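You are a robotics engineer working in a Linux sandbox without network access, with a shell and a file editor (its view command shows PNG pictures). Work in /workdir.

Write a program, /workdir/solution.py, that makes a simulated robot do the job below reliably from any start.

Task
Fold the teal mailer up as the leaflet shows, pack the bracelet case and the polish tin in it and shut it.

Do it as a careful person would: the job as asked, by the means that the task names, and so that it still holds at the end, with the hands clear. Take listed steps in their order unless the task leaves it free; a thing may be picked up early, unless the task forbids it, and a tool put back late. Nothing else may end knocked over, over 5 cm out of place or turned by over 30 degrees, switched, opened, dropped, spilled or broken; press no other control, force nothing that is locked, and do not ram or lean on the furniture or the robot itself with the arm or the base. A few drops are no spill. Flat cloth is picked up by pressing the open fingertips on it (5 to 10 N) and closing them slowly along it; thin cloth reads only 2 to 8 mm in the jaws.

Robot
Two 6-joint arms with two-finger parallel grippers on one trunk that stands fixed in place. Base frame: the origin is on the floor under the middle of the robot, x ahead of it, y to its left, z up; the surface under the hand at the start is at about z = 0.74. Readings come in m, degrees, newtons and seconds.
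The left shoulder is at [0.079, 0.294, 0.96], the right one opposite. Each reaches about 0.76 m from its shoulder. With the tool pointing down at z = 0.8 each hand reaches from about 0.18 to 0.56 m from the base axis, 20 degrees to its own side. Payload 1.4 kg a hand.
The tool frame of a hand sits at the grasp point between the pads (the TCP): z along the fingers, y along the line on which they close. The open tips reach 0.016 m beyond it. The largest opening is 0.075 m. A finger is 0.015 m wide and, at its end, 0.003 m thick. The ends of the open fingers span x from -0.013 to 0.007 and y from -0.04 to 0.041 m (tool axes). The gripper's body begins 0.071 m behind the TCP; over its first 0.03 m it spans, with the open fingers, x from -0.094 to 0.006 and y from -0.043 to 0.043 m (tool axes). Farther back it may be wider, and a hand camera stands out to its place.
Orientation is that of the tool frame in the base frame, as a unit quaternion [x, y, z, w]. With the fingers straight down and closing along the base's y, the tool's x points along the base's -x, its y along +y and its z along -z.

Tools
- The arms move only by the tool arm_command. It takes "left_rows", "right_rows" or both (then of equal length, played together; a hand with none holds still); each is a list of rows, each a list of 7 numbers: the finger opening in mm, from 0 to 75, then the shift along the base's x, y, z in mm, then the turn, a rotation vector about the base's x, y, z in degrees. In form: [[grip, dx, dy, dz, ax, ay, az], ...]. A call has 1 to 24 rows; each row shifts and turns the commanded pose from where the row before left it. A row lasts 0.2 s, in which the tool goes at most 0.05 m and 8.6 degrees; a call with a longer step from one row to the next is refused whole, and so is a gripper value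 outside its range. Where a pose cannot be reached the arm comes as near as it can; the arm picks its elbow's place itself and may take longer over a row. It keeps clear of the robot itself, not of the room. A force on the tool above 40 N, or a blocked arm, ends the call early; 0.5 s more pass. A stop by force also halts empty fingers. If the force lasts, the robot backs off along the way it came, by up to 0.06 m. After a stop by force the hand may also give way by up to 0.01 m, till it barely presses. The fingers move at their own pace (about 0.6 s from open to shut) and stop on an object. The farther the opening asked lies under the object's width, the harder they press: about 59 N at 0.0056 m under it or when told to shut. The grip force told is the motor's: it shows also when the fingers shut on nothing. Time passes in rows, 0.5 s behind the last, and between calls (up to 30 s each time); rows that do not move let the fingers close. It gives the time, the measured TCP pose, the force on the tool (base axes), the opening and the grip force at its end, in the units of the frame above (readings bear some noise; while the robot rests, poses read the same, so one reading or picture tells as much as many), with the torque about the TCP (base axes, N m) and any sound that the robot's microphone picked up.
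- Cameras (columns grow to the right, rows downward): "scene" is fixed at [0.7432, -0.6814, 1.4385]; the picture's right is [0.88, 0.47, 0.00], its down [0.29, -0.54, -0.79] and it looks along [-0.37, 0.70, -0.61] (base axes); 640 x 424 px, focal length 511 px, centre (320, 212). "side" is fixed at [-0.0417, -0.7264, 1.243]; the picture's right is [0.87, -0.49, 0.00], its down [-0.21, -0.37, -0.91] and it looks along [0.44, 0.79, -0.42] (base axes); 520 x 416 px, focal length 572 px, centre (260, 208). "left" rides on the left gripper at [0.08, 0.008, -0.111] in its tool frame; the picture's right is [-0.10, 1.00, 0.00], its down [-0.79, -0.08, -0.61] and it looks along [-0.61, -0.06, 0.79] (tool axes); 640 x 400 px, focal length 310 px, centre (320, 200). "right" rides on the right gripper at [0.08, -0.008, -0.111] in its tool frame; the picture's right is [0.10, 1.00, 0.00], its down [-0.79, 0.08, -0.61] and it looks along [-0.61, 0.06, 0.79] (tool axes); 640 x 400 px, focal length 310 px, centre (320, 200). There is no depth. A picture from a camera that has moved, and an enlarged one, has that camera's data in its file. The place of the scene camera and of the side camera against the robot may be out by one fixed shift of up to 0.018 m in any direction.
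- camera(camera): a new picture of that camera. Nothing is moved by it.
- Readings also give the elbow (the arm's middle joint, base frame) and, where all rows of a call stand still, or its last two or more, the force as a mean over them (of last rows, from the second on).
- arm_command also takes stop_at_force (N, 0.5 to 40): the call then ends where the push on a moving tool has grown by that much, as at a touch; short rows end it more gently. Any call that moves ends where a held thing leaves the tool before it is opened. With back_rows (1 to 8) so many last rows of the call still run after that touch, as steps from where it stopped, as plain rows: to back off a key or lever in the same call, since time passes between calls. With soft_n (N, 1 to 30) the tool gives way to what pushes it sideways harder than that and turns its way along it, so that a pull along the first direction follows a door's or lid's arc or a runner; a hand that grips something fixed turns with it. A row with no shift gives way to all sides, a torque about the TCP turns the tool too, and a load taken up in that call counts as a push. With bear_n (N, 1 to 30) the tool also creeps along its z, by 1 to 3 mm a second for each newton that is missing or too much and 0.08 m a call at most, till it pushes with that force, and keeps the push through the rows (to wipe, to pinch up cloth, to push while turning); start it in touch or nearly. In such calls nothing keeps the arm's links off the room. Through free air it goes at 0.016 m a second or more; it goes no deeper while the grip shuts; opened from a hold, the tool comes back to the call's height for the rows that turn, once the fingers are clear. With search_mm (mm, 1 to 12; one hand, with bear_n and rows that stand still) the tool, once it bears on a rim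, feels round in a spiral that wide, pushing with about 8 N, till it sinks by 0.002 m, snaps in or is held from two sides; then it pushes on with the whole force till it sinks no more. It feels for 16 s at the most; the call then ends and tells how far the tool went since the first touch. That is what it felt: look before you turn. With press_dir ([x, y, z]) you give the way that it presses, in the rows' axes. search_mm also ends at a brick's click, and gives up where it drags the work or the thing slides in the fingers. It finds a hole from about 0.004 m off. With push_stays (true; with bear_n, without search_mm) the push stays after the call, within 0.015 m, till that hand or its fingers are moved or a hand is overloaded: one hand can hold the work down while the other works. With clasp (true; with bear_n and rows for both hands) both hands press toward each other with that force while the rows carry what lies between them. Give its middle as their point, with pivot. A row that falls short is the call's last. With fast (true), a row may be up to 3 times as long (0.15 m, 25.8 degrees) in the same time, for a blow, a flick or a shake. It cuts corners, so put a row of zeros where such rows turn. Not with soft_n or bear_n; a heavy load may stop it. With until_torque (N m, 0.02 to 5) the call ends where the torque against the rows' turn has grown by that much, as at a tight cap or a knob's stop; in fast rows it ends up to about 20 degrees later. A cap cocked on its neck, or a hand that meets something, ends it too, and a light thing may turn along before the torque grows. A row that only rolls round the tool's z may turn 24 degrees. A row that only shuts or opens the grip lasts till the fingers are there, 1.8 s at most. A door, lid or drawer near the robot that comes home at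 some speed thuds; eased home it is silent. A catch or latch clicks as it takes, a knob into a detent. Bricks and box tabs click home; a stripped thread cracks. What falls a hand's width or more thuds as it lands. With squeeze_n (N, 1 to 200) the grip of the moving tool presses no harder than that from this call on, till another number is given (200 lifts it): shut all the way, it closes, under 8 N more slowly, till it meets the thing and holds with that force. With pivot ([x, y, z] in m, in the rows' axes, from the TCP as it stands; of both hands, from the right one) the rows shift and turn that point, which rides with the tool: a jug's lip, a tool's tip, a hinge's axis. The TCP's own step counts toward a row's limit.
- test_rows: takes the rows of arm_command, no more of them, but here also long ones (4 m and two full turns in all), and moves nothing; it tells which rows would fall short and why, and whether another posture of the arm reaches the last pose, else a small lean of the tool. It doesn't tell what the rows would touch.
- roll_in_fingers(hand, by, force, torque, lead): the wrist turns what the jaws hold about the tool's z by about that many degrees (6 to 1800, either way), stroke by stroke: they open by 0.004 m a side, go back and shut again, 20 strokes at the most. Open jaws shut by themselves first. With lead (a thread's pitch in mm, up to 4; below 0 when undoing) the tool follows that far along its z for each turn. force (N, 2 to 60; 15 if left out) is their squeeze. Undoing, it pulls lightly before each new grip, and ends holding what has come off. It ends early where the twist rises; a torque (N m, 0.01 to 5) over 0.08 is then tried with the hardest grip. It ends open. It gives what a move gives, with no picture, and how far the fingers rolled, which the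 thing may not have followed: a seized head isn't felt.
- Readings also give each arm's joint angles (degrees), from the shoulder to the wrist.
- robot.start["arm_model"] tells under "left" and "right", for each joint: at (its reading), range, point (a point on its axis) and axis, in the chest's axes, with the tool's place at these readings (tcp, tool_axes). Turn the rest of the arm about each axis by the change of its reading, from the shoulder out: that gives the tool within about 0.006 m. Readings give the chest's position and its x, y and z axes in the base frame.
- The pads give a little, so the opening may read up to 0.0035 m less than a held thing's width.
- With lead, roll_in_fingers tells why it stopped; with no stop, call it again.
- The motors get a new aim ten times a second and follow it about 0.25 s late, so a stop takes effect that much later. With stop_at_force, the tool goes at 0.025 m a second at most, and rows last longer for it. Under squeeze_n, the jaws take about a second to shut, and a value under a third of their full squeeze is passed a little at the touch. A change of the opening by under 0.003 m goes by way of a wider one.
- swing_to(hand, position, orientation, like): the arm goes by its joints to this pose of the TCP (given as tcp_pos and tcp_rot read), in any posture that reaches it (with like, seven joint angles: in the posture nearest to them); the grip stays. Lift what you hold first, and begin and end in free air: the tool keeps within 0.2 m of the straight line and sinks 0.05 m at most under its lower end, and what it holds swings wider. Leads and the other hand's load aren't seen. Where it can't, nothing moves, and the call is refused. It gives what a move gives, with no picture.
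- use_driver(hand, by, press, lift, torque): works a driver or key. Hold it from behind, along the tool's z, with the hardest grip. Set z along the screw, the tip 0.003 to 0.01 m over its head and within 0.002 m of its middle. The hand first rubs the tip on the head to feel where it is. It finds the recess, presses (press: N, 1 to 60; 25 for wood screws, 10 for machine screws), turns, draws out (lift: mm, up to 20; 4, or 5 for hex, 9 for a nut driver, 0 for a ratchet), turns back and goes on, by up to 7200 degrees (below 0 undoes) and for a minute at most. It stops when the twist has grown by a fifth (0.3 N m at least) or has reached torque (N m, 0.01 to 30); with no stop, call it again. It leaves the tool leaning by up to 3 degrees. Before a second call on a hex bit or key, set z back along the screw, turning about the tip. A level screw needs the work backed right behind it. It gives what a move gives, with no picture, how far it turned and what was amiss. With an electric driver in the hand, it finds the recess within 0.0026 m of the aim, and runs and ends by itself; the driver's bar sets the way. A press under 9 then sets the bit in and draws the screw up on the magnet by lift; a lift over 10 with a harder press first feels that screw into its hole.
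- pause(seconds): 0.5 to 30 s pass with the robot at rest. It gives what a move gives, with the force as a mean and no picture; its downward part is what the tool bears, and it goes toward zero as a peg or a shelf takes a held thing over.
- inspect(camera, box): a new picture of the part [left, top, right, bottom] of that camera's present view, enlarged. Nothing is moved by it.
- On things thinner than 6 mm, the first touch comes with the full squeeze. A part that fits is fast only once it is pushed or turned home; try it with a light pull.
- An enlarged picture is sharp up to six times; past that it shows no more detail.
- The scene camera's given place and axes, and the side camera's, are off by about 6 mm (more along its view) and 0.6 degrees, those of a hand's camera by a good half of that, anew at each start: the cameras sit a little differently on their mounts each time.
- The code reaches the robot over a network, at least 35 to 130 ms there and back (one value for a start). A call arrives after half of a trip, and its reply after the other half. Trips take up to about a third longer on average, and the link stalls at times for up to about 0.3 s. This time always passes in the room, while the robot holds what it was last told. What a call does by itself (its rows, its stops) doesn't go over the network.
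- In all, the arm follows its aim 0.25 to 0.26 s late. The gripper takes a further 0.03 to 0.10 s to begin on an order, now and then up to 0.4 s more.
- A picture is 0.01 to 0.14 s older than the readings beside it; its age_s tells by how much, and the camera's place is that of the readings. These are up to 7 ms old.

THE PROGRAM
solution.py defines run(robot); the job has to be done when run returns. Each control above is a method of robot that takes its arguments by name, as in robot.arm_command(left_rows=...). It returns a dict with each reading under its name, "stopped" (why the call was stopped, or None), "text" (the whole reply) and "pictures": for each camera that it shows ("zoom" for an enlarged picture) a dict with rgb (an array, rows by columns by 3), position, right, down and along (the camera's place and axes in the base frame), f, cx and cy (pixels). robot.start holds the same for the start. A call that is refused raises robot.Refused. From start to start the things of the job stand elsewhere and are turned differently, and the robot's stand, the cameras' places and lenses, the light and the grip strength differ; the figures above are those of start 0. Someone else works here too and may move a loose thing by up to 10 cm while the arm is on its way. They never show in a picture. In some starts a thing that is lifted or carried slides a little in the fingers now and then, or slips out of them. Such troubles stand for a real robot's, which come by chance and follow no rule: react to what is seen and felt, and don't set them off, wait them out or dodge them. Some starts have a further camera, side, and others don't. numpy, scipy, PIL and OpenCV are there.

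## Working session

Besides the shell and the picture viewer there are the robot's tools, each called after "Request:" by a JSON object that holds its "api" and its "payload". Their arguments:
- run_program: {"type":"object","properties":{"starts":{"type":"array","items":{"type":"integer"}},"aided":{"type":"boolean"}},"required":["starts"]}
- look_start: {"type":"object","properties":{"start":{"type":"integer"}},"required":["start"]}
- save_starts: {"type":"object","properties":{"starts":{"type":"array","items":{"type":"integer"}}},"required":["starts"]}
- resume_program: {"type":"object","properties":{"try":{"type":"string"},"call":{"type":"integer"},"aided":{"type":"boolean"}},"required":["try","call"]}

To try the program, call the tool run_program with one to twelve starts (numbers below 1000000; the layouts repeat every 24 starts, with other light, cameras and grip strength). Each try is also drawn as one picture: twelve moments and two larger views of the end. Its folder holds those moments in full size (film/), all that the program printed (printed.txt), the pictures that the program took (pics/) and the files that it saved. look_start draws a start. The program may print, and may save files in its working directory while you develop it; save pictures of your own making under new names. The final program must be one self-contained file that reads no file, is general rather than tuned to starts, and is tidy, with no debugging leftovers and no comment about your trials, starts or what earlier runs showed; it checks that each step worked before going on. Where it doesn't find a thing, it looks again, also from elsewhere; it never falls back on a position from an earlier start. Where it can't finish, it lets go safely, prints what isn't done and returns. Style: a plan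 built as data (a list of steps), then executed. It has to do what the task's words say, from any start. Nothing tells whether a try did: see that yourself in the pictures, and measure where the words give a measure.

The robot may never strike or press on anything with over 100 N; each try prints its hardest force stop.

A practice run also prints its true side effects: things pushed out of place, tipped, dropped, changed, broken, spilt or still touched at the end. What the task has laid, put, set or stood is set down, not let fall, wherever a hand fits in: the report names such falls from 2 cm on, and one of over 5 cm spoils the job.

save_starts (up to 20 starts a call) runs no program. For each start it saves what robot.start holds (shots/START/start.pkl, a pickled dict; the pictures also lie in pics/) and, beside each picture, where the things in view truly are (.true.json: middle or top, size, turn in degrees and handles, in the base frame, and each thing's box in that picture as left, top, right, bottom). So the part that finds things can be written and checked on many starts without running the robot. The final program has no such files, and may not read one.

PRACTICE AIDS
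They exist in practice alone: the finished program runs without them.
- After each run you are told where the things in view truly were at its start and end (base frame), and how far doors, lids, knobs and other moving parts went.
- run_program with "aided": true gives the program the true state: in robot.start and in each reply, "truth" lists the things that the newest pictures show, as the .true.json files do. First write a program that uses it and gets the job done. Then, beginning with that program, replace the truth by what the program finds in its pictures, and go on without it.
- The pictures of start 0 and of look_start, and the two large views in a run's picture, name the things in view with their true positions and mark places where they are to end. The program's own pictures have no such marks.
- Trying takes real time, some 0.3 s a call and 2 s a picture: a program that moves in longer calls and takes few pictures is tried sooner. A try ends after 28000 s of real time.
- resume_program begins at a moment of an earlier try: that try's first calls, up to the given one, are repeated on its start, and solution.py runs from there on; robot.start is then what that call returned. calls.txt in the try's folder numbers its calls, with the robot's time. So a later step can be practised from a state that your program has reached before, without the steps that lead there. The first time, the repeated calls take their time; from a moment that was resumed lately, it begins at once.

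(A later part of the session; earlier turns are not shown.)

View /workdir/pics/m.png

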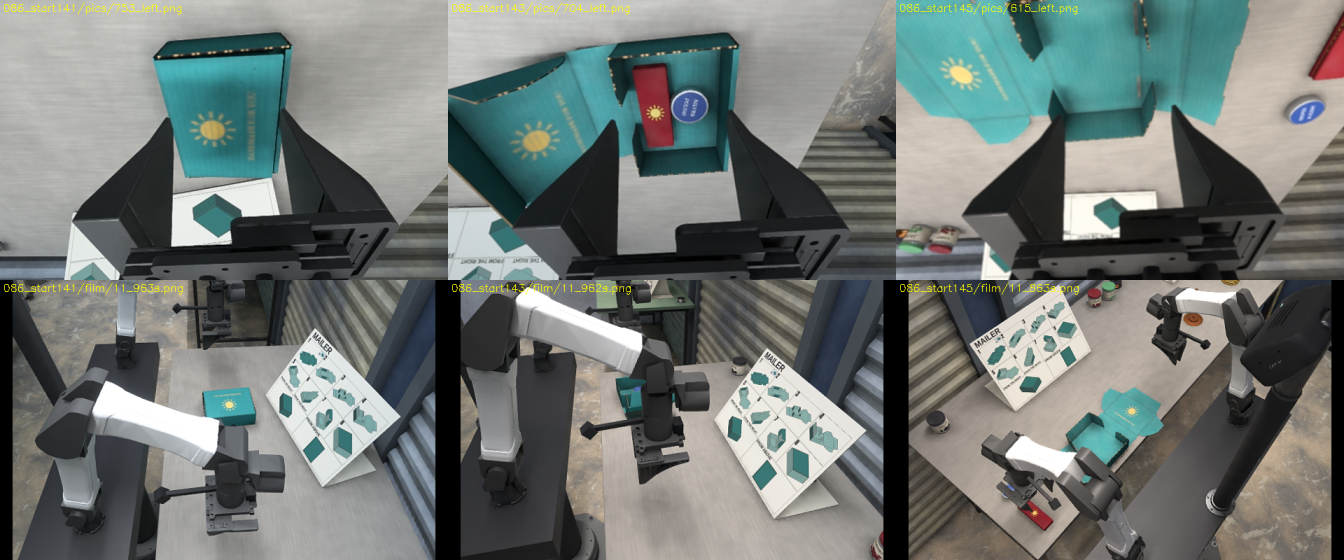

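Request:
{"api": "run_program", "payload": {"starts": [148,151,154,157,160,163,166,169]}}

```text
start 148: the program ran to its end; ended at 872 s after 597 calls; force stops 0; side effects: none; picture: runs/087_start148/film.png
truly, at the start (base frame, m): teal mailer middle [0.482, 0.081, 0.741], turned 165.0 degrees; bracelet case middle [0.533, 0.312, 0.75], turned -148.0 degrees; teal mailer inside top [0.481, 0.08, 0.742], turned 165.0 degrees; polish tin middle [0.366, -0.295, 0.748], turned 25.0 degrees; teal mailer right lid wing middle [0.333, -0.071, 0.741], turned to 0.0 degrees (shut 90.0, open 0.0); teal mailer right back ear middle [0.347, 0.023, 0.741], turned to 0.0 degrees (shut 90.0, open 0.0); teal mailer lid middle [0.434, -0.095, 0.741], turned to -0.0 degrees (shut 90.0, open 0.0); teal mailer lid flap middle [0.412, -0.177, 0.741], turned to -0.0 degrees (shut 90.0, open 0.0); teal mailer back wall middle [0.457, -0.009, 0.741], turned to -0.0 degrees (shut 90.0, open 0.0); teal mailer right side middle [0.371, 0.111, 0.741], turned to 0.0 degrees (shut 90.0, open 0.0); teal mailer left lid wing middle [0.533, -0.125, 0.741], turned to 0.0 degrees (shut 90.0, open 0.0); teal mailer right front ear middle [0.395, 0.2, 0.741], turned to -0.0 degrees (shut 90.0, open 0.0); teal mailer left back ear middle [0.568, -0.037, 0.741], turned to 0.0 degrees (shut 90.0, open 0.0); teal mailer front wall middle [0.506, 0.171, 0.741], turned to -0.0 degrees (shut 90.0, open 0.0); teal mailer left side middle [0.592, 0.052, 0.741], turned to -0.0 degrees (shut 90.0, open 0.0); teal mailer inner wall middle [0.522, 0.231, 0.741], turned to -0.0 degrees (shut 90.0, open 0.0)
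truly, at the end (base frame, m): teal mailer middle [0.42, 0.134, 0.741], turned -178.0 degrees; teal mailer wall top middle [0.418, 0.197, 0.798], turned to 88.8 degrees (shut 90.0, open 0.0); teal mailer front wall middle [0.418, 0.199, 0.77], turned to 89.5 degrees (shut 90.0, open 0.0); teal mailer inner wall middle [0.418, 0.194, 0.77], turned to 90.6 degrees (shut 90.0, open 0.0); teal mailer lid flap middle [0.418, 0.191, 0.768], turned to 85.0 degrees (shut 90.0, open 0.0); teal mailer right lid wing middle [0.34, 0.129, 0.774], turned to 95.5 degrees (shut 90.0, open 0.0); teal mailer right side middle [0.334, 0.132, 0.77], turned to 89.6 degrees (shut 90.0, open 0.0); teal mailer lid middle [0.42, 0.129, 0.795], turned to 94.7 degrees (shut 90.0, open 0.0); teal mailer left side middle [0.506, 0.137, 0.77], turned to 90.0 degrees (shut 90.0, open 0.0); teal mailer back wall middle [0.422, 0.069, 0.77], turned to 88.0 degrees (shut 90.0, open 0.0); copper face plate middle [0.5, -0.65, 0.747], turned -90.0 degrees
truly, parts that move: teal mailer right lid wing turns from 90 (shut) to 0 (open) degrees: 0 at the start, -0.1 to 161.5 on the way, 95.5 at the end; teal mailer right back ear turns from 90 (shut) to 0 (open) degrees: 0 at the start, -18.3 to 147.3 on the way, 89.5 at the end; teal mailer lid turns from 90 (shut) to 0 (open) degrees: -0 at the start, -1.6 to 94.8 on the way, 94.7 at the end; teal mailer lid flap turns from 90 (shut) to 0 (open) degrees: -0 at the start, -0 to 118.5 on the way, 85 at the end; teal mailer back wall turns from 90 (shut) to 0 (open) degrees: -0 at the start, -10.8 to 90.5 on the way, 88 at the end; teal mailer right side turns from 90 (shut) to 0 (open) degrees: 0 at the start, -0.4 to 148.9 on the way, 89.6 at the end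; teal mailer left lid wing turns from 90 (shut) to 0 (open) degrees: 0 at the start, 0 to 165.2 on the way, 97.6 at the end; teal mailer right front ear turns from 90 (shut) to 0 (open) degrees: -0 at the start, -18 to 150.2 on the way, 89.6 at the end
The mailer is folded, packed and shut.

start 151: the program ran to its end; ended at 965 s after 638 calls; force stops 0; side effects: none; picture: runs/087_start151/film.png
truly, at the start (base frame, m): teal mailer middle [0.482, -0.027, 0.741], turned 160.0 degrees; bracelet case middle [0.528, 0.293, 0.748], turned -37.0 degrees; teal mailer inside top [0.481, -0.029, 0.742], turned 160.0 degrees; polish tin middle [0.57, -0.375, 0.748], turned -125.0 degrees; teal mailer right front ear middle [0.405, 0.097, 0.741], turned to -0.0 degrees (shut 90.0, open 0.0); teal mailer right side middle [0.374, 0.011, 0.741], turned to -0.0 degrees (shut 90.0, open 0.0); teal mailer right back ear middle [0.343, -0.075, 0.741], turned to 0.0 degrees (shut 90.0, open 0.0); teal mailer front wall middle [0.513, 0.06, 0.741], turned to -0.0 degrees (shut 90.0, open 0.0); teal mailer wall top middle [0.523, 0.089, 0.741], turned to -0.0 degrees (shut 90.0, open 0.0); teal mailer inner wall middle [0.534, 0.118, 0.741], turned to -0.0 degrees (shut 90.0, open 0.0); copper face plate middle [0.5, -0.7, 0.747], turned -90.0 degrees; teal mailer lid flap middle [0.392, -0.28, 0.741], turned to -0.0 degrees (shut 90.0, open 0.0); teal mailer back wall middle [0.451, -0.115, 0.741], turned to -0.0 degrees (shut 90.0, open 0.0); teal mailer right lid wing middle [0.322, -0.168, 0.741], turned to 0.0 degrees (shut 90.0, open 0.0); straight brass ray middle [0.392, -0.847, 0.745], turned 86.0 degrees; teal mailer left front ear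 middle [0.62, 0.021, 0.741], turned to -0.0 degrees (shut 90.0, open 0.0)
truly, at the end (base frame, m): teal mailer middle [0.415, 0.132, 0.741], turned -179.0 degrees; teal mailer wall top middle [0.413, 0.195, 0.798], turned to 89.8 degrees (shut 90.0, open 0.0); teal mailer front wall middle [0.413, 0.197, 0.77], turned to 89.5 degrees (shut 90.0, open 0.0); teal mailer inner wall middle [0.413, 0.192, 0.77], turned to 89.9 degrees (shut 90.0, open 0.0); teal mailer lid flap middle [0.413, 0.189, 0.768], turned to 85.0 degrees (shut 90.0, open 0.0); teal mailer right lid wing middle [0.333, 0.128, 0.774], turned to 92.6 degrees (shut 90.0, open 0.0); teal mailer right side middle [0.328, 0.13, 0.77], turned to 89.8 degrees (shut 90.0, open 0.0); teal mailer lid middle [0.415, 0.127, 0.795], turned to 94.5 degrees (shut 90.0, open 0.0); teal mailer left side middle [0.501, 0.134, 0.77], turned to 89.9 degrees (shut 90.0, open 0.0); teal mailer back wall middle [0.416, 0.067, 0.77], turned to 88.0 degrees (shut 90.0, open 0.0); copper face plate middle [0.5, -0.7, 0.747], turned -90.0 degrees
truly, parts that move: teal mailer right front ear turns from 90 (shut) to 0 (open) degrees: -0 at the start, -16.3 to 150.4 on the way, 89.6 at the end; teal mailer right side turns from 90 (shut) to 0 (open) degrees: -0 at the start, -0.6 to 148.4 on the way, 89.8 at the end; teal mailer right back ear turns from 90 (shut) to 0 (open) degrees: 0 at the start, -16.8 to 153 on the way, 89.5 at the end; teal mailer front wall turns from 90 (shut) to 0 (open) degrees: -0 at the start, -0.1 to 90.5 on the way, 89.5 at the end; teal mailer wall top turns from 90 (shut) to 0 (open) degrees: -0 at the start, -0 to 102.9 on the way, 89.8 at the end; teal mailer inner wall turns from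 90 (shut) to 0 (open) degrees: -0 at the start, -0.1 to 100.8 on the way, 89.9 at the end; teal mailer lid flap turns from 90 (shut) to 0 (open) degrees: -0 at the start, -0 to 119 on the way, 85 at the end; teal mailer back wall turns from 90 (shut) to 0 (open) degrees: -0 at the start, -10.9 to 90.4 on the way, 88 at the end
The mailer is folded, packed and shut.

start 154: the program ran to its end; ended at 893 s after 592 calls; force stops 0; side effects: none; picture: runs/087_start154/film.png
truly, at the start (base frame, m): teal mailer middle [0.444, 0.077, 0.741], turned -164.0 degrees; bracelet case middle [0.458, 0.427, 0.748], turned -10.0 degrees; teal mailer inside top [0.444, 0.076, 0.742], turned -164.0 degrees; polish tin middle [0.344, -0.245, 0.748], turned -66.0 degrees; teal mailer inner wall middle [0.402, 0.226, 0.741], turned to -0.0 degrees (shut 90.0, open 0.0); teal mailer wall top middle [0.41, 0.197, 0.741], turned to -0.0 degrees (shut 90.0, open 0.0); teal mailer right front ear middle [0.309, 0.134, 0.741], turned to -0.0 degrees (shut 90.0, open 0.0); teal mailer front wall middle [0.419, 0.167, 0.741], turned to -0.0 degrees (shut 90.0, open 0.0); teal mailer right side middle [0.334, 0.046, 0.741], turned to -0.0 degrees (shut 90.0, open 0.0); teal mailer right back ear middle [0.359, -0.042, 0.741], turned to 0.0 degrees (shut 90.0, open 0.0); teal mailer left front ear middle [0.529, 0.196, 0.741], turned to -0.0 degrees (shut 90.0, open 0.0); teal mailer right lid wing middle [0.395, -0.13, 0.741], turned to 0.0 degrees (shut 90.0, open 0.0); teal mailer left side middle [0.554, 0.108, 0.741], turned to -0.0 degrees (shut 90.0, open 0.0); teal mailer back wall middle [0.469, -0.013, 0.741], turned to -0.0 degrees (shut 90.0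, open 0.0); teal mailer lid middle [0.494, -0.099, 0.741], turned to -0.0 degrees (shut 90.0, open 0.0); teal mailer lid flap middle [0.517, -0.181, 0.741], turned to -0.0 degrees (shut 90.0, open 0.0)
truly, at the end (base frame, m): teal mailer middle [0.398, 0.119, 0.741], turned 178.0 degrees; teal mailer wall top middle [0.4, 0.182, 0.798], turned to 89.2 degrees (shut 90.0, open 0.0); teal mailer front wall middle [0.4, 0.184, 0.77], turned to 89.5 degrees (shut 90.0, open 0.0); teal mailer inner wall middle [0.4, 0.179, 0.77], turned to 90.1 degrees (shut 90.0, open 0.0); teal mailer lid flap middle [0.4, 0.176, 0.768], turned to 85.4 degrees (shut 90.0, open 0.0); teal mailer lid middle [0.398, 0.114, 0.795], turned to 94.5 degrees (shut 90.0, open 0.0); teal mailer right lid wing middle [0.317, 0.119, 0.774], turned to 93.2 degrees (shut 90.0, open 0.0); teal mailer right side middle [0.313, 0.122, 0.77], turned to 90.9 degrees (shut 90.0, open 0.0); teal mailer left side middle [0.483, 0.117, 0.77], turned to 91.2 degrees (shut 90.0, open 0.0); copper face plate middle [0.4, -0.6, 0.747], turned -90.0 degrees; teal mailer back wall middle [0.396, 0.054, 0.77], turned to 88.0 degrees (shut 90.0, open 0.0); straight brass ray middle [0.292, -0.747, 0.745], turned 86.0 degrees; wavy copper ray middle [0.342, -0.752, 0.745], turned 89.0 degrees; straight brass ray middle [0.395, -0.747, 0.745], turned 88.0 degrees
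truly, parts that move: teal mailer inner wall turns from 90 (shut) to 0 (open) degrees: -0 at the start, -0 to 106.2 on the way, 90.1 at the end; teal mailer wall top turns from 90 (shut) to 0 (open) degrees: -0 at the start, -0 to 98.7 on the way, 89.2 at the end; teal mailer right front ear turns from 90 (shut) to 0 (open) degrees: -0 at the start, -9.4 to 145.7 on the way, 89.6 at the end; teal mailer front wall turns from 90 (shut) to 0 (open) degrees: -0 at the start, -0.1 to 91.5 on the way, 89.5 at the end; teal mailer right side turns from 90 (shut) to 0 (open) degrees: -0 at the start, -0 to 145.4 on the way, 90.9 at the end; teal mailer right back ear turns from 90 (shut) to 0 (open) degrees: 0 at the start, -9.6 to 157.5 on the way, 89.8 at the end; teal mailer left front ear turns from 90 (shut) to 0 (open) degrees: -0 at the start, -2.8 to 150.5 on the way, 89.6 at the end; teal mailer right lid wing turns from 90 (shut) to 0 (open) degrees: 0 at the start, 0 to 157.6 on the way, 93.2 at the end
The mailer is folded, packed and shut.

start 157: the program ran to its end; ended at 947 s after 610 calls; force stops 0; side effects: none; picture: runs/087_start157/film.png
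truly, at the start (base frame, m): teal mailer middle [0.457, 0.171, 0.741], turned 147.0 degrees; bracelet case middle [0.523, 0.462, 0.748], turned -21.0 degrees; teal mailer inside top [0.456, 0.17, 0.742], turned 147.0 degrees; polish tin middle [0.417, -0.217, 0.748], turned -151.0 degrees; teal mailer lid flap middle [0.31, -0.053, 0.741], turned to -0.0 degrees (shut 90.0, open 0.0); teal mailer lid middle [0.357, 0.019, 0.741], turned to -0.0 degrees (shut 90.0, open 0.0); teal mailer right lid wing middle [0.268, 0.073, 0.741], turned to 0.0 degrees (shut 90.0, open 0.0); teal mailer left lid wing middle [0.442, -0.041, 0.741], turned to 0.0 degrees (shut 90.0, open 0.0); teal mailer back wall middle [0.406, 0.093, 0.741], turned to -0.0 degrees (shut 90.0, open 0.0); teal mailer right back ear middle [0.311, 0.158, 0.741], turned to 0.0 degrees (shut 90.0, open 0.0); teal mailer left back ear middle [0.502, 0.032, 0.741], turned to 0.0 degrees (shut 90.0, open 0.0); teal mailer right side middle [0.361, 0.234, 0.741], turned to -0.0 degrees (shut 90.0, open 0.0); teal mailer left side middle [0.553, 0.108, 0.741], turned to -0.0 degrees (shut 90.0, open 0.0); teal mailer right front ear middle [0.412, 0.311, 0.741], turned to -0.0 degrees (shut 90.0, open 0.0); teal mailer front wall middle [0.508, 0.249, 0.741], turned to -0.0 degrees (shut 90.0, open 0.0)
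truly, at the end (base frame, m): teal mailer middle [0.44, 0.122, 0.741], turned -175.0 degrees; teal mailer wall top middle [0.434, 0.185, 0.798], turned to 88.9 degrees (shut 90.0, open 0.0); teal mailer front wall middle [0.434, 0.187, 0.77], turned to 89.5 degrees (shut 90.0, open 0.0); teal mailer inner wall middle [0.434, 0.182, 0.77], turned to 90.4 degrees (shut 90.0, open 0.0); teal mailer lid flap middle [0.434, 0.178, 0.771], turned to 86.4 degrees (shut 90.0, open 0.0); teal mailer lid middle [0.44, 0.117, 0.796], turned to 93.4 degrees (shut 90.0, open 0.0); teal mailer right lid wing middle [0.359, 0.112, 0.775], turned to 93.3 degrees (shut 90.0, open 0.0); teal mailer right side middle [0.354, 0.115, 0.77], turned to 89.5 degrees (shut 90.0, open 0.0); copper face plate middle [0.45, -0.55, 0.747], turned -90.0 degrees; teal mailer left side middle [0.525, 0.13, 0.77], turned to 90.9 degrees (shut 90.0, open 0.0); teal mailer right back ear middle [0.388, 0.055, 0.77], turned to 89.5 degrees (shut 90.0, open 0.0); teal mailer back wall middle [0.445, 0.057, 0.77], turned to 88.0 degrees (shut 90.0, open 0.0); straight brass ray middle [0.342, -0.697, 0.745], turned 86.0 degrees; wavy copper ray middle [0.391, -0.702, 0.745], turned 89.0 degrees; straight brass ray middle [0.445, -0.697, 0.745], turned 88.0 degrees; straight brass ray middle [0.497, -0.697, 0.745], turned 87.0 degrees
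truly, parts that move: teal mailer lid flap turns from 90 (shut) to 0 (open) degrees: -0 at the start, -0 to 116.8 on the way, 86.4 at the end; teal mailer lid turns from 90 (shut) to 0 (open) degrees: -0 at the start, -0.6 to 93.7 on the way, 93.4 at the end; teal mailer right lid wing turns from 90 (shut) to 0 (open) degrees: 0 at the start, 0 to 158.2 on the way, 93.3 at the end; teal mailer left lid wing turns from 90 (shut) to 0 (open) degrees: 0 at the start, 0 to 166.6 on the way, 98.3 at the end; teal mailer back wall turns from 90 (shut) to 0 (open) degrees: -0 at the start, -10.7 to 90.4 on the way, 88 at the end; teal mailer right back ear turns from 90 (shut) to 0 (open) degrees: 0 at the start, -4 to 144.8 on the way, 89.5 at the end; teal mailer left back ear turns from 90 (shut) to 0 (open) degrees: 0 at the start, -2.5 to 152.5 on the way, 89.6 at the end; teal mailer right side turns from 90 (shut) to 0 (open) degrees: -0 at the start, -0 to 141.1 on the way, 89.5 at the end
The mailer is folded, packed and shut.

start 160: the program ran to its end; ended at 980 s after 701 calls; force stops 0; side effects: none; picture: runs/087_start160/film.png
truly, at the start (base frame, m): teal mailer middle [0.415, 0.028, 0.741], turned 149.0 degrees; bracelet case middle [0.403, 0.366, 0.748], turned -160.0 degrees; teal mailer inside top [0.415, 0.027, 0.742], turned 149.0 degrees; polish tin middle [0.492, -0.329, 0.748], turned 142.0 degrees; teal mailer right side middle [0.317, 0.088, 0.741], turned to -0.0 degrees (shut 90.0, open 0.0); teal mailer right front ear middle [0.365, 0.166, 0.741], turned to -0.0 degrees (shut 90.0, open 0.0); teal mailer lid middle [0.32, -0.128, 0.741], turned to -0.0 degrees (shut 90.0, open 0.0); teal mailer right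 back ear middle [0.27, 0.009, 0.741], turned to 0.0 degrees (shut 90.0, open 0.0); teal mailer back wall middle [0.367, -0.051, 0.741], turned to -0.0 degrees (shut 90.0, open 0.0); teal mailer lid flap middle [0.276, -0.201, 0.741], turned to -0.0 degrees (shut 90.0, open 0.0); teal mailer right lid wing middle [0.23, -0.077, 0.741], turned to 0.0 degrees (shut 90.0, open 0.0); teal mailer left lid wing middle [0.408, -0.185, 0.741], turned to 0.0 degrees (shut 90.0, open 0.0); teal mailer front wall middle [0.464, 0.108, 0.741], turned to -0.0 degrees (shut 90.0, open 0.0); teal mailer wall top middle [0.48, 0.134, 0.741], turned to -0.0 degrees (shut 90.0, open 0.0); teal mailer left back ear middle [0.465, -0.109, 0.741], turned to 0.0 degrees (shut 90.0, open 0.0); teal mailer inner wall middle [0.495, 0.16, 0.741], turned to -0.0 degrees (shut 90.0, open 0.0)
truly, at the end (base frame, m): teal mailer middle [0.403, 0.177, 0.741], turned -174.0 degrees; teal mailer wall top middle [0.397, 0.239, 0.798], turned to 89.3 degrees (shut 90.0, open 0.0); teal mailer front wall middle [0.397, 0.241, 0.77], turned to 89.5 degrees (shut 90.0, open 0.0); teal mailer inner wall middle [0.397, 0.236, 0.77], turned to 90.0 degrees (shut 90.0, open 0.0); teal mailer lid flap middle [0.398, 0.233, 0.77], turned to 86.4 degrees (shut 90.0, open 0.0); teal mailer right lid wing middle [0.322, 0.166, 0.775], turned to 92.4 degrees (shut 90.0, open 0.0); teal mailer lid middle [0.404, 0.171, 0.796], turned to 93.5 degrees (shut 90.0, open 0.0); teal mailer right side middle [0.317, 0.168, 0.77], turned to 89.7 degrees (shut 90.0, open 0.0); teal mailer left lid wing middle [0.484, 0.182, 0.775], turned to 94.1 degrees (shut 90.0, open 0.0); teal mailer left side middle [0.489, 0.185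, 0.77], turned to 90.2 degrees (shut 90.0, open 0.0); teal mailer right back ear middle [0.353, 0.109, 0.769], turned to 89.5 degrees (shut 90.0, open 0.0); teal mailer back wall middle [0.41, 0.112, 0.77], turned to 88.0 degrees (shut 90.0, open 0.0); copper face plate middle [0.45, -0.65, 0.747], turned -90.0 degrees
truly, parts that move: teal mailer right side turns from 90 (shut) to 0 (open) degrees: -0 at the start, -0 to 139.7 on the way, 89.7 at the end; teal mailer right front ear turns from 90 (shut) to 0 (open) degrees: -0 at the start, -2.4 to 147.8 on the way, 89.6 at the end; teal mailer lid turns from 90 (shut) to 0 (open) degrees: -0 at the start, -0.7 to 93.6 on the way, 93.5 at the end; teal mailer right back ear turns from 90 (shut) to 0 (open) degrees: 0 at the start, -2.7 to 152.6 on the way, 89.5 at the end; teal mailer back wall turns from 90 (shut) to 0 (open) degrees: -0 at the start, -11 to 90.5 on the way, 88 at the end; teal mailer lid flap turns from 90 (shut) to 0 (open) degrees: -0 at the start, -0 to 122.6 on the way, 86.4 at the end; teal mailer right lid wing turns from 90 (shut) to 0 (open) degrees: 0 at the start, 0 to 156.6 on the way, 92.4 at the end; teal mailer left lid wing turns from 90 (shut) to 0 (open) degrees: 0 at the start, 0 to 159.6 on the way, 94.1 at the end
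The mailer is folded, packed and shut.

start 163: the program ran to its end; ended at 930 s after 634 calls; force stops 0; side effects: none; picture: runs/087_start163/film.png
truly, at the start (base frame, m): teal mailer middle [0.336, -0.018, 0.741], turned 28.0 degrees; bracelet case middle [0.529, 0.441, 0.748], turned -48.0 degrees; teal mailer inside top [0.336, -0.017, 0.742], turned 28.0 degrees; polish tin middle [0.295, -0.328, 0.748], turned 140.0 degrees; teal mailer right lid wing middle [0.342, 0.195, 0.741], turned to 0.0 degrees (shut 90.0, open 0.0); teal mailer right back ear middle [0.395, 0.116, 0.741], turned to 0.0 degrees (shut 90.0, open 0.0); teal mailer lid middle [0.252, 0.144, 0.741], turned to -0.0 degrees (shut 90.0, open 0.0); teal mailer lid flap middle [0.212, 0.219, 0.741], turned to 0.0 degrees (shut 90.0, open 0.0); teal mailer back wall middle [0.293, 0.065, 0.741], turned to -0.0 degrees (shut 90.0, open 0.0); teal mailer left front ear middle [0.278, -0.152, 0.741], turned to -0.0 degrees (shut 90.0, open 0.0); teal mailer front wall middle [0.38, -0.1, 0.741], turned to -0.0 degrees (shut 90.0, open 0.0); teal mailer wall top middle [0.394, -0.128, 0.741], turned to -0.0 degrees (shut 90.0, open 0.0); teal mailer left side middle [0.235, -0.071, 0.741], turned to -0.0 degrees (shut 90.0, open 0.0); teal mailer inner wall middle [0.408, -0.155, 0.741], turned to -0.0 degrees (shut 90.0, open 0.0); teal mailer right side middle [0.438, 0.035, 0.741], turned to -0.0 degrees (shut 90.0, open 0.0); teal mailer left lid wing middle [0.158, 0.099, 0.741], turned to 0.0 degrees (shut 90.0, open 0.0)
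truly, at the end (base frame, m): teal mailer wall top middle [0.391, -0.2, 0.798], turned to 88.6 degrees (shut 90.0, open 0.0); teal mailer front wall middle [0.39, -0.202, 0.77], turned to 89.5 degrees (shut 90.0, open 0.0); teal mailer inner wall middle [0.393, -0.198, 0.77], turned to 90.7 degrees (shut 90.0, open 0.0); teal mailer lid flap middle [0.394, -0.195, 0.767], turned to 85.1 degrees (shut 90.0, open 0.0); teal mailer lid middle [0.426, -0.142, 0.795], turned to 94.8 degrees (shut 90.0, open 0.0); teal mailer right lid wing middle [0.493, -0.185, 0.774], turned to 97.3 degrees (shut 90.0, open 0.0); teal mailer right side middle [0.497, -0.191, 0.77], turned to 89.8 degrees (shut 90.0, open 0.0); teal mailer left lid wing middle [0.355, -0.102, 0.773], turned to 93.6 degrees (shut 90.0, open 0.0); teal mailer left side middle [0.349, -0.102, 0.77], turned to 89.6 degrees (shut 90.0, open 0.0); teal mailer back wall middle [0.457, -0.09, 0.77], turned to 88.0 degrees (shut 90.0, open 0.0); copper face plate middle [0.4, -0.6, 0.747], turned -90.0 degrees
truly, parts that move: teal mailer right lid wing turns from 90 (shut) to 0 (open) degrees: 0 at the start, 0 to 166.2 on the way, 97.3 at the end; teal mailer right back ear turns from 90 (shut) to 0 (open) degrees: 0 at the start, -2.1 to 146.9 on the way, 89.5 at the end; teal mailer lid turns from 90 (shut) to 0 (open) degrees: -0 at the start, -0.7 to 94.9 on the way, 94.8 at the end; teal mailer lid flap turns from 90 (shut) to 0 (open) degrees: 0 at the start, 0 to 119.5 on the way, 85.1 at the end; teal mailer back wall turns from 90 (shut) to 0 (open) degrees: -0 at the start, -10.9 to 90.5 on the way, 88 at the end; teal mailer left front ear turns from 90 (shut) to 0 (open) degrees: -0 at the start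, -10.2 to 148.4 on the way, 89.6 at the end; teal mailer front wall turns from 90 (shut) to 0 (open) degrees: -0 at the start, -0.1 to 90.5 on the way, 89.5 at the end; teal mailer wall top turns from 90 (shut) to 0 (open) degrees: -0 at the start, -2.7 to 102.1 on the way, 88.6 at the end
The mailer is folded, packed and shut.

start 166: the program ran to its end; ended at 911 s after 606 calls; force stops 0; side effects: none; picture: runs/087_start166/film.png
truly, at the start (base frame, m): teal mailer middle [0.39, -0.061, 0.741], turned -179.0 degrees; bracelet case middle [0.285, 0.264, 0.748], turned -115.0 degrees; teal mailer inside top [0.39, -0.062, 0.742], turned -179.0 degrees; polish tin middle [0.242, -0.418, 0.748], turned 7.0 degrees; teal mailer right lid wing middle [0.288, -0.248, 0.741], turned to 0.0 degrees (shut 90.0, open 0.0); teal mailer lid middle [0.392, -0.243, 0.741], turned to -0.0 degrees (shut 90.0, open 0.0); teal mailer back wall middle [0.391, -0.154, 0.741], turned to -0.0 degrees (shut 90.0, open 0.0); teal mailer right back ear middle [0.276, -0.153, 0.741], turned to 0.0 degrees (shut 90.0, open 0.0); teal mailer lid flap middle [0.392, -0.329, 0.741], turned to -0.0 degrees (shut 90.0, open 0.0); teal mailer right front ear middle [0.275, 0.03, 0.741], turned to -0.0 degrees (shut 90.0, open 0.0); teal mailer right side middle [0.275, -0.062, 0.741], turned to -0.0 degrees (shut 90.0, open 0.0); teal mailer left lid wing middle [0.495, -0.246, 0.741], turned to 0.0 degrees (shut 90.0, open 0.0); teal mailer left back ear middle [0.505, -0.151, 0.741], turned to 0.0 degrees (shut 90.0, open 0.0); teal mailer wall top middle [0.389, 0.063, 0.741], turned to -0.0 degrees (shut 90.0, open 0.0); teal mailer inner wall middle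 [0.388, 0.094, 0.741], turned to -0.0 degrees (shut 90.0, open 0.0); teal mailer front wall middle [0.389, 0.033, 0.741], turned to -0.0 degrees (shut 90.0, open 0.0)
truly, at the end (base frame, m): teal mailer middle [0.396, 0.136, 0.741], turned -179.0 degrees; teal mailer wall top middle [0.394, 0.198, 0.798], turned to 89.9 degrees (shut 90.0, open 0.0); teal mailer front wall middle [0.394, 0.2, 0.77], turned to 89.5 degrees (shut 90.0, open 0.0); teal mailer inner wall middle [0.395, 0.195, 0.77], turned to 89.4 degrees (shut 90.0, open 0.0); teal mailer lid flap middle [0.395, 0.192, 0.77], turned to 85.9 degrees (shut 90.0, open 0.0); teal mailer lid middle [0.396, 0.13, 0.796], turned to 93.9 degrees (shut 90.0, open 0.0); teal mailer right lid wing middle [0.315, 0.131, 0.775], turned to 94.6 degrees (shut 90.0, open 0.0); teal mailer right side middle [0.31, 0.134, 0.77], turned to 90.1 degrees (shut 90.0, open 0.0); teal mailer left lid wing middle [0.475, 0.134, 0.775], turned to 98.0 degrees (shut 90.0, open 0.0); teal mailer left side middle [0.482, 0.137, 0.77], turned to 89.7 degrees (shut 90.0, open 0.0); teal mailer right back ear middle [0.34, 0.072, 0.769], turned to 89.5 degrees (shut 90.0, open 0.0); teal mailer back wall middle [0.397, 0.07, 0.77], turned to 88.0 degrees (shut 90.0, open 0.0); copper face plate middle [0.35, -0.7, 0.747], turned -90.0 degrees
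truly, parts that move: teal mailer right lid wing turns from 90 (shut) to 0 (open) degrees: 0 at the start, 0 to 160 on the way, 94.6 at the end; teal mailer lid turns from 90 (shut) to 0 (open) degrees: -0 at the start, -0.9 to 94.8 on the way, 93.9 at the end; teal mailer back wall turns from 90 (shut) to 0 (open) degrees: -0 at the start, -11.1 to 90.4 on the way, 88 at the end; teal mailer right back ear turns from 90 (shut) to 0 (open) degrees: 0 at the start, -10.5 to 153 on the way, 89.5 at the end; teal mailer lid flap turns from 90 (shut) to 0 (open) degrees: -0 at the start, -0 to 120.1 on the way, 85.9 at the end; teal mailer right front ear turns from 90 (shut) to 0 (open) degrees: -0 at the start, -10.3 to 155.5 on the way, 89.6 at the end; teal mailer right side turns from 90 (shut) to 0 (open) degrees: -0 at the start, -0 to 145.9 on the way, 90.1 at the end; teal mailer left lid wing turns from 90 (shut) to 0 (open) degrees: 0 at the start, 0 to 165.9 on the way, 98 at the end
The mailer is folded, packed and shut.

start 169: the program ran to its end; ended at 968 s after 657 calls; force stops 0; side effects: none; picture: runs/087_start169/film.png
truly, at the start (base frame, m): teal mailer middle [0.475, -0.143, 0.741], turned 146.0 degrees; bracelet case middle [0.651, 0.157, 0.748], turned -69.0 degrees; teal mailer inside top [0.474, -0.144, 0.742], turned 146.0 degrees; polish tin middle [0.382, -0.393, 0.75], turned 131.0 degrees; teal mailer right lid wing middle [0.285, -0.24, 0.741], turned to 0.0 degrees (shut 90.0, open 0.0); teal mailer lid middle [0.373, -0.295, 0.741], turned to -0.0 degrees (shut 90.0, open 0.0); teal mailer lid flap middle [0.326, -0.366, 0.741], turned to -0.0 degrees (shut 90.0, open 0.0); teal mailer back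 wall middle [0.423, -0.22, 0.741], turned to 0.0 degrees (shut 90.0, open 0.0); teal mailer right back ear middle [0.329, -0.156, 0.741], turned to 0.0 degrees (shut 90.0, open 0.0); teal mailer left lid wing middle [0.458, -0.355, 0.741], turned to 0.0 degrees (shut 90.0, open 0.0); teal mailer left back ear middle [0.519, -0.282, 0.741], turned to 0.0 degrees (shut 90.0, open 0.0); teal mailer right side middle [0.379, -0.079, 0.741], turned to -0.0 degrees (shut 90.0, open 0.0); teal mailer left side middle [0.57, -0.206, 0.741], turned to 0.0 degrees (shut 90.0, open 0.0); teal mailer right front ear middle [0.43, -0.003, 0.741], turned to -0.0 degrees (shut 90.0, open 0.0); teal mailer front wall middle [0.526, -0.065, 0.741], turned to -0.0 degrees (shut 90.0, open 0.0); teal mailer wall top middle [0.543, -0.039, 0.741], turned to -0.0 degrees (shut 90.0, open 0.0)
truly, at the end (base frame, m): teal mailer middle [0.435, 0.114, 0.741], turned -176.0 degrees; teal mailer wall top middle [0.43, 0.176, 0.798], turned to 88.6 degrees (shut 90.0, open 0.0); teal mailer front wall middle [0.43, 0.178, 0.77], turned to 89.5 degrees (shut 90.0, open 0.0); teal mailer inner wall middle [0.43, 0.173, 0.77], turned to 90.8 degrees (shut 90.0, open 0.0); teal mailer lid flap middle [0.43, 0.17, 0.768], turned to 85.4 degrees (shut 90.0, open 0.0); teal mailer lid middle [0.435, 0.108, 0.795], turned to 94.5 degrees (shut 90.0, open 0.0); teal mailer right lid wing middle [0.355, 0.104, 0.774], turned to 95.5 degrees (shut 90.0, open 0.0); teal mailer right side middle [0.349, 0.107, 0.77], turned to 90.2 degrees (shut 90.0, open 0.0); teal mailer left side middle [0.52, 0.12, 0.77], turned to 90.6 degrees (shut 90.0, open 0.0); teal mailer back wall middle [0.44, 0.048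, 0.77], turned to 88.0 degrees (shut 90.0, open 0.0)
truly, parts that move: teal mailer right lid wing turns from 90 (shut) to 0 (open) degrees: 0 at the start, 0 to 162.1 on the way, 95.5 at the end; teal mailer lid turns from 90 (shut) to 0 (open) degrees: -0 at the start, -1.2 to 94.8 on the way, 94.5 at the end; teal mailer lid flap turns from 90 (shut) to 0 (open) degrees: -0 at the start, -0 to 120.4 on the way, 85.4 at the end; teal mailer back wall turns from 90 (shut) to 0 (open) degrees: 0 at the start, -13.5 to 90.5 on the way, 88 at the end; teal mailer right back ear turns from 90 (shut) to 0 (open) degrees: 0 at the start, -9.8 to 154.4 on the way, 89.5 at the end; teal mailer left lid wing turns from 90 (shut) to 0 (open) degrees: 0 at the start, 0 to 165.7 on the way, 97.7 at the end; teal mailer left back ear turns from 90 (shut) to 0 (open) degrees: 0 at the start, -2.9 to 154 on the way, 89.6 at the end; teal mailer right side turns from 90 (shut) to 0 (open) degrees: -0 at the start, -0.2 to 145.5 on the way, 90.2 at the end
The mailer is folded, packed and shut.
```

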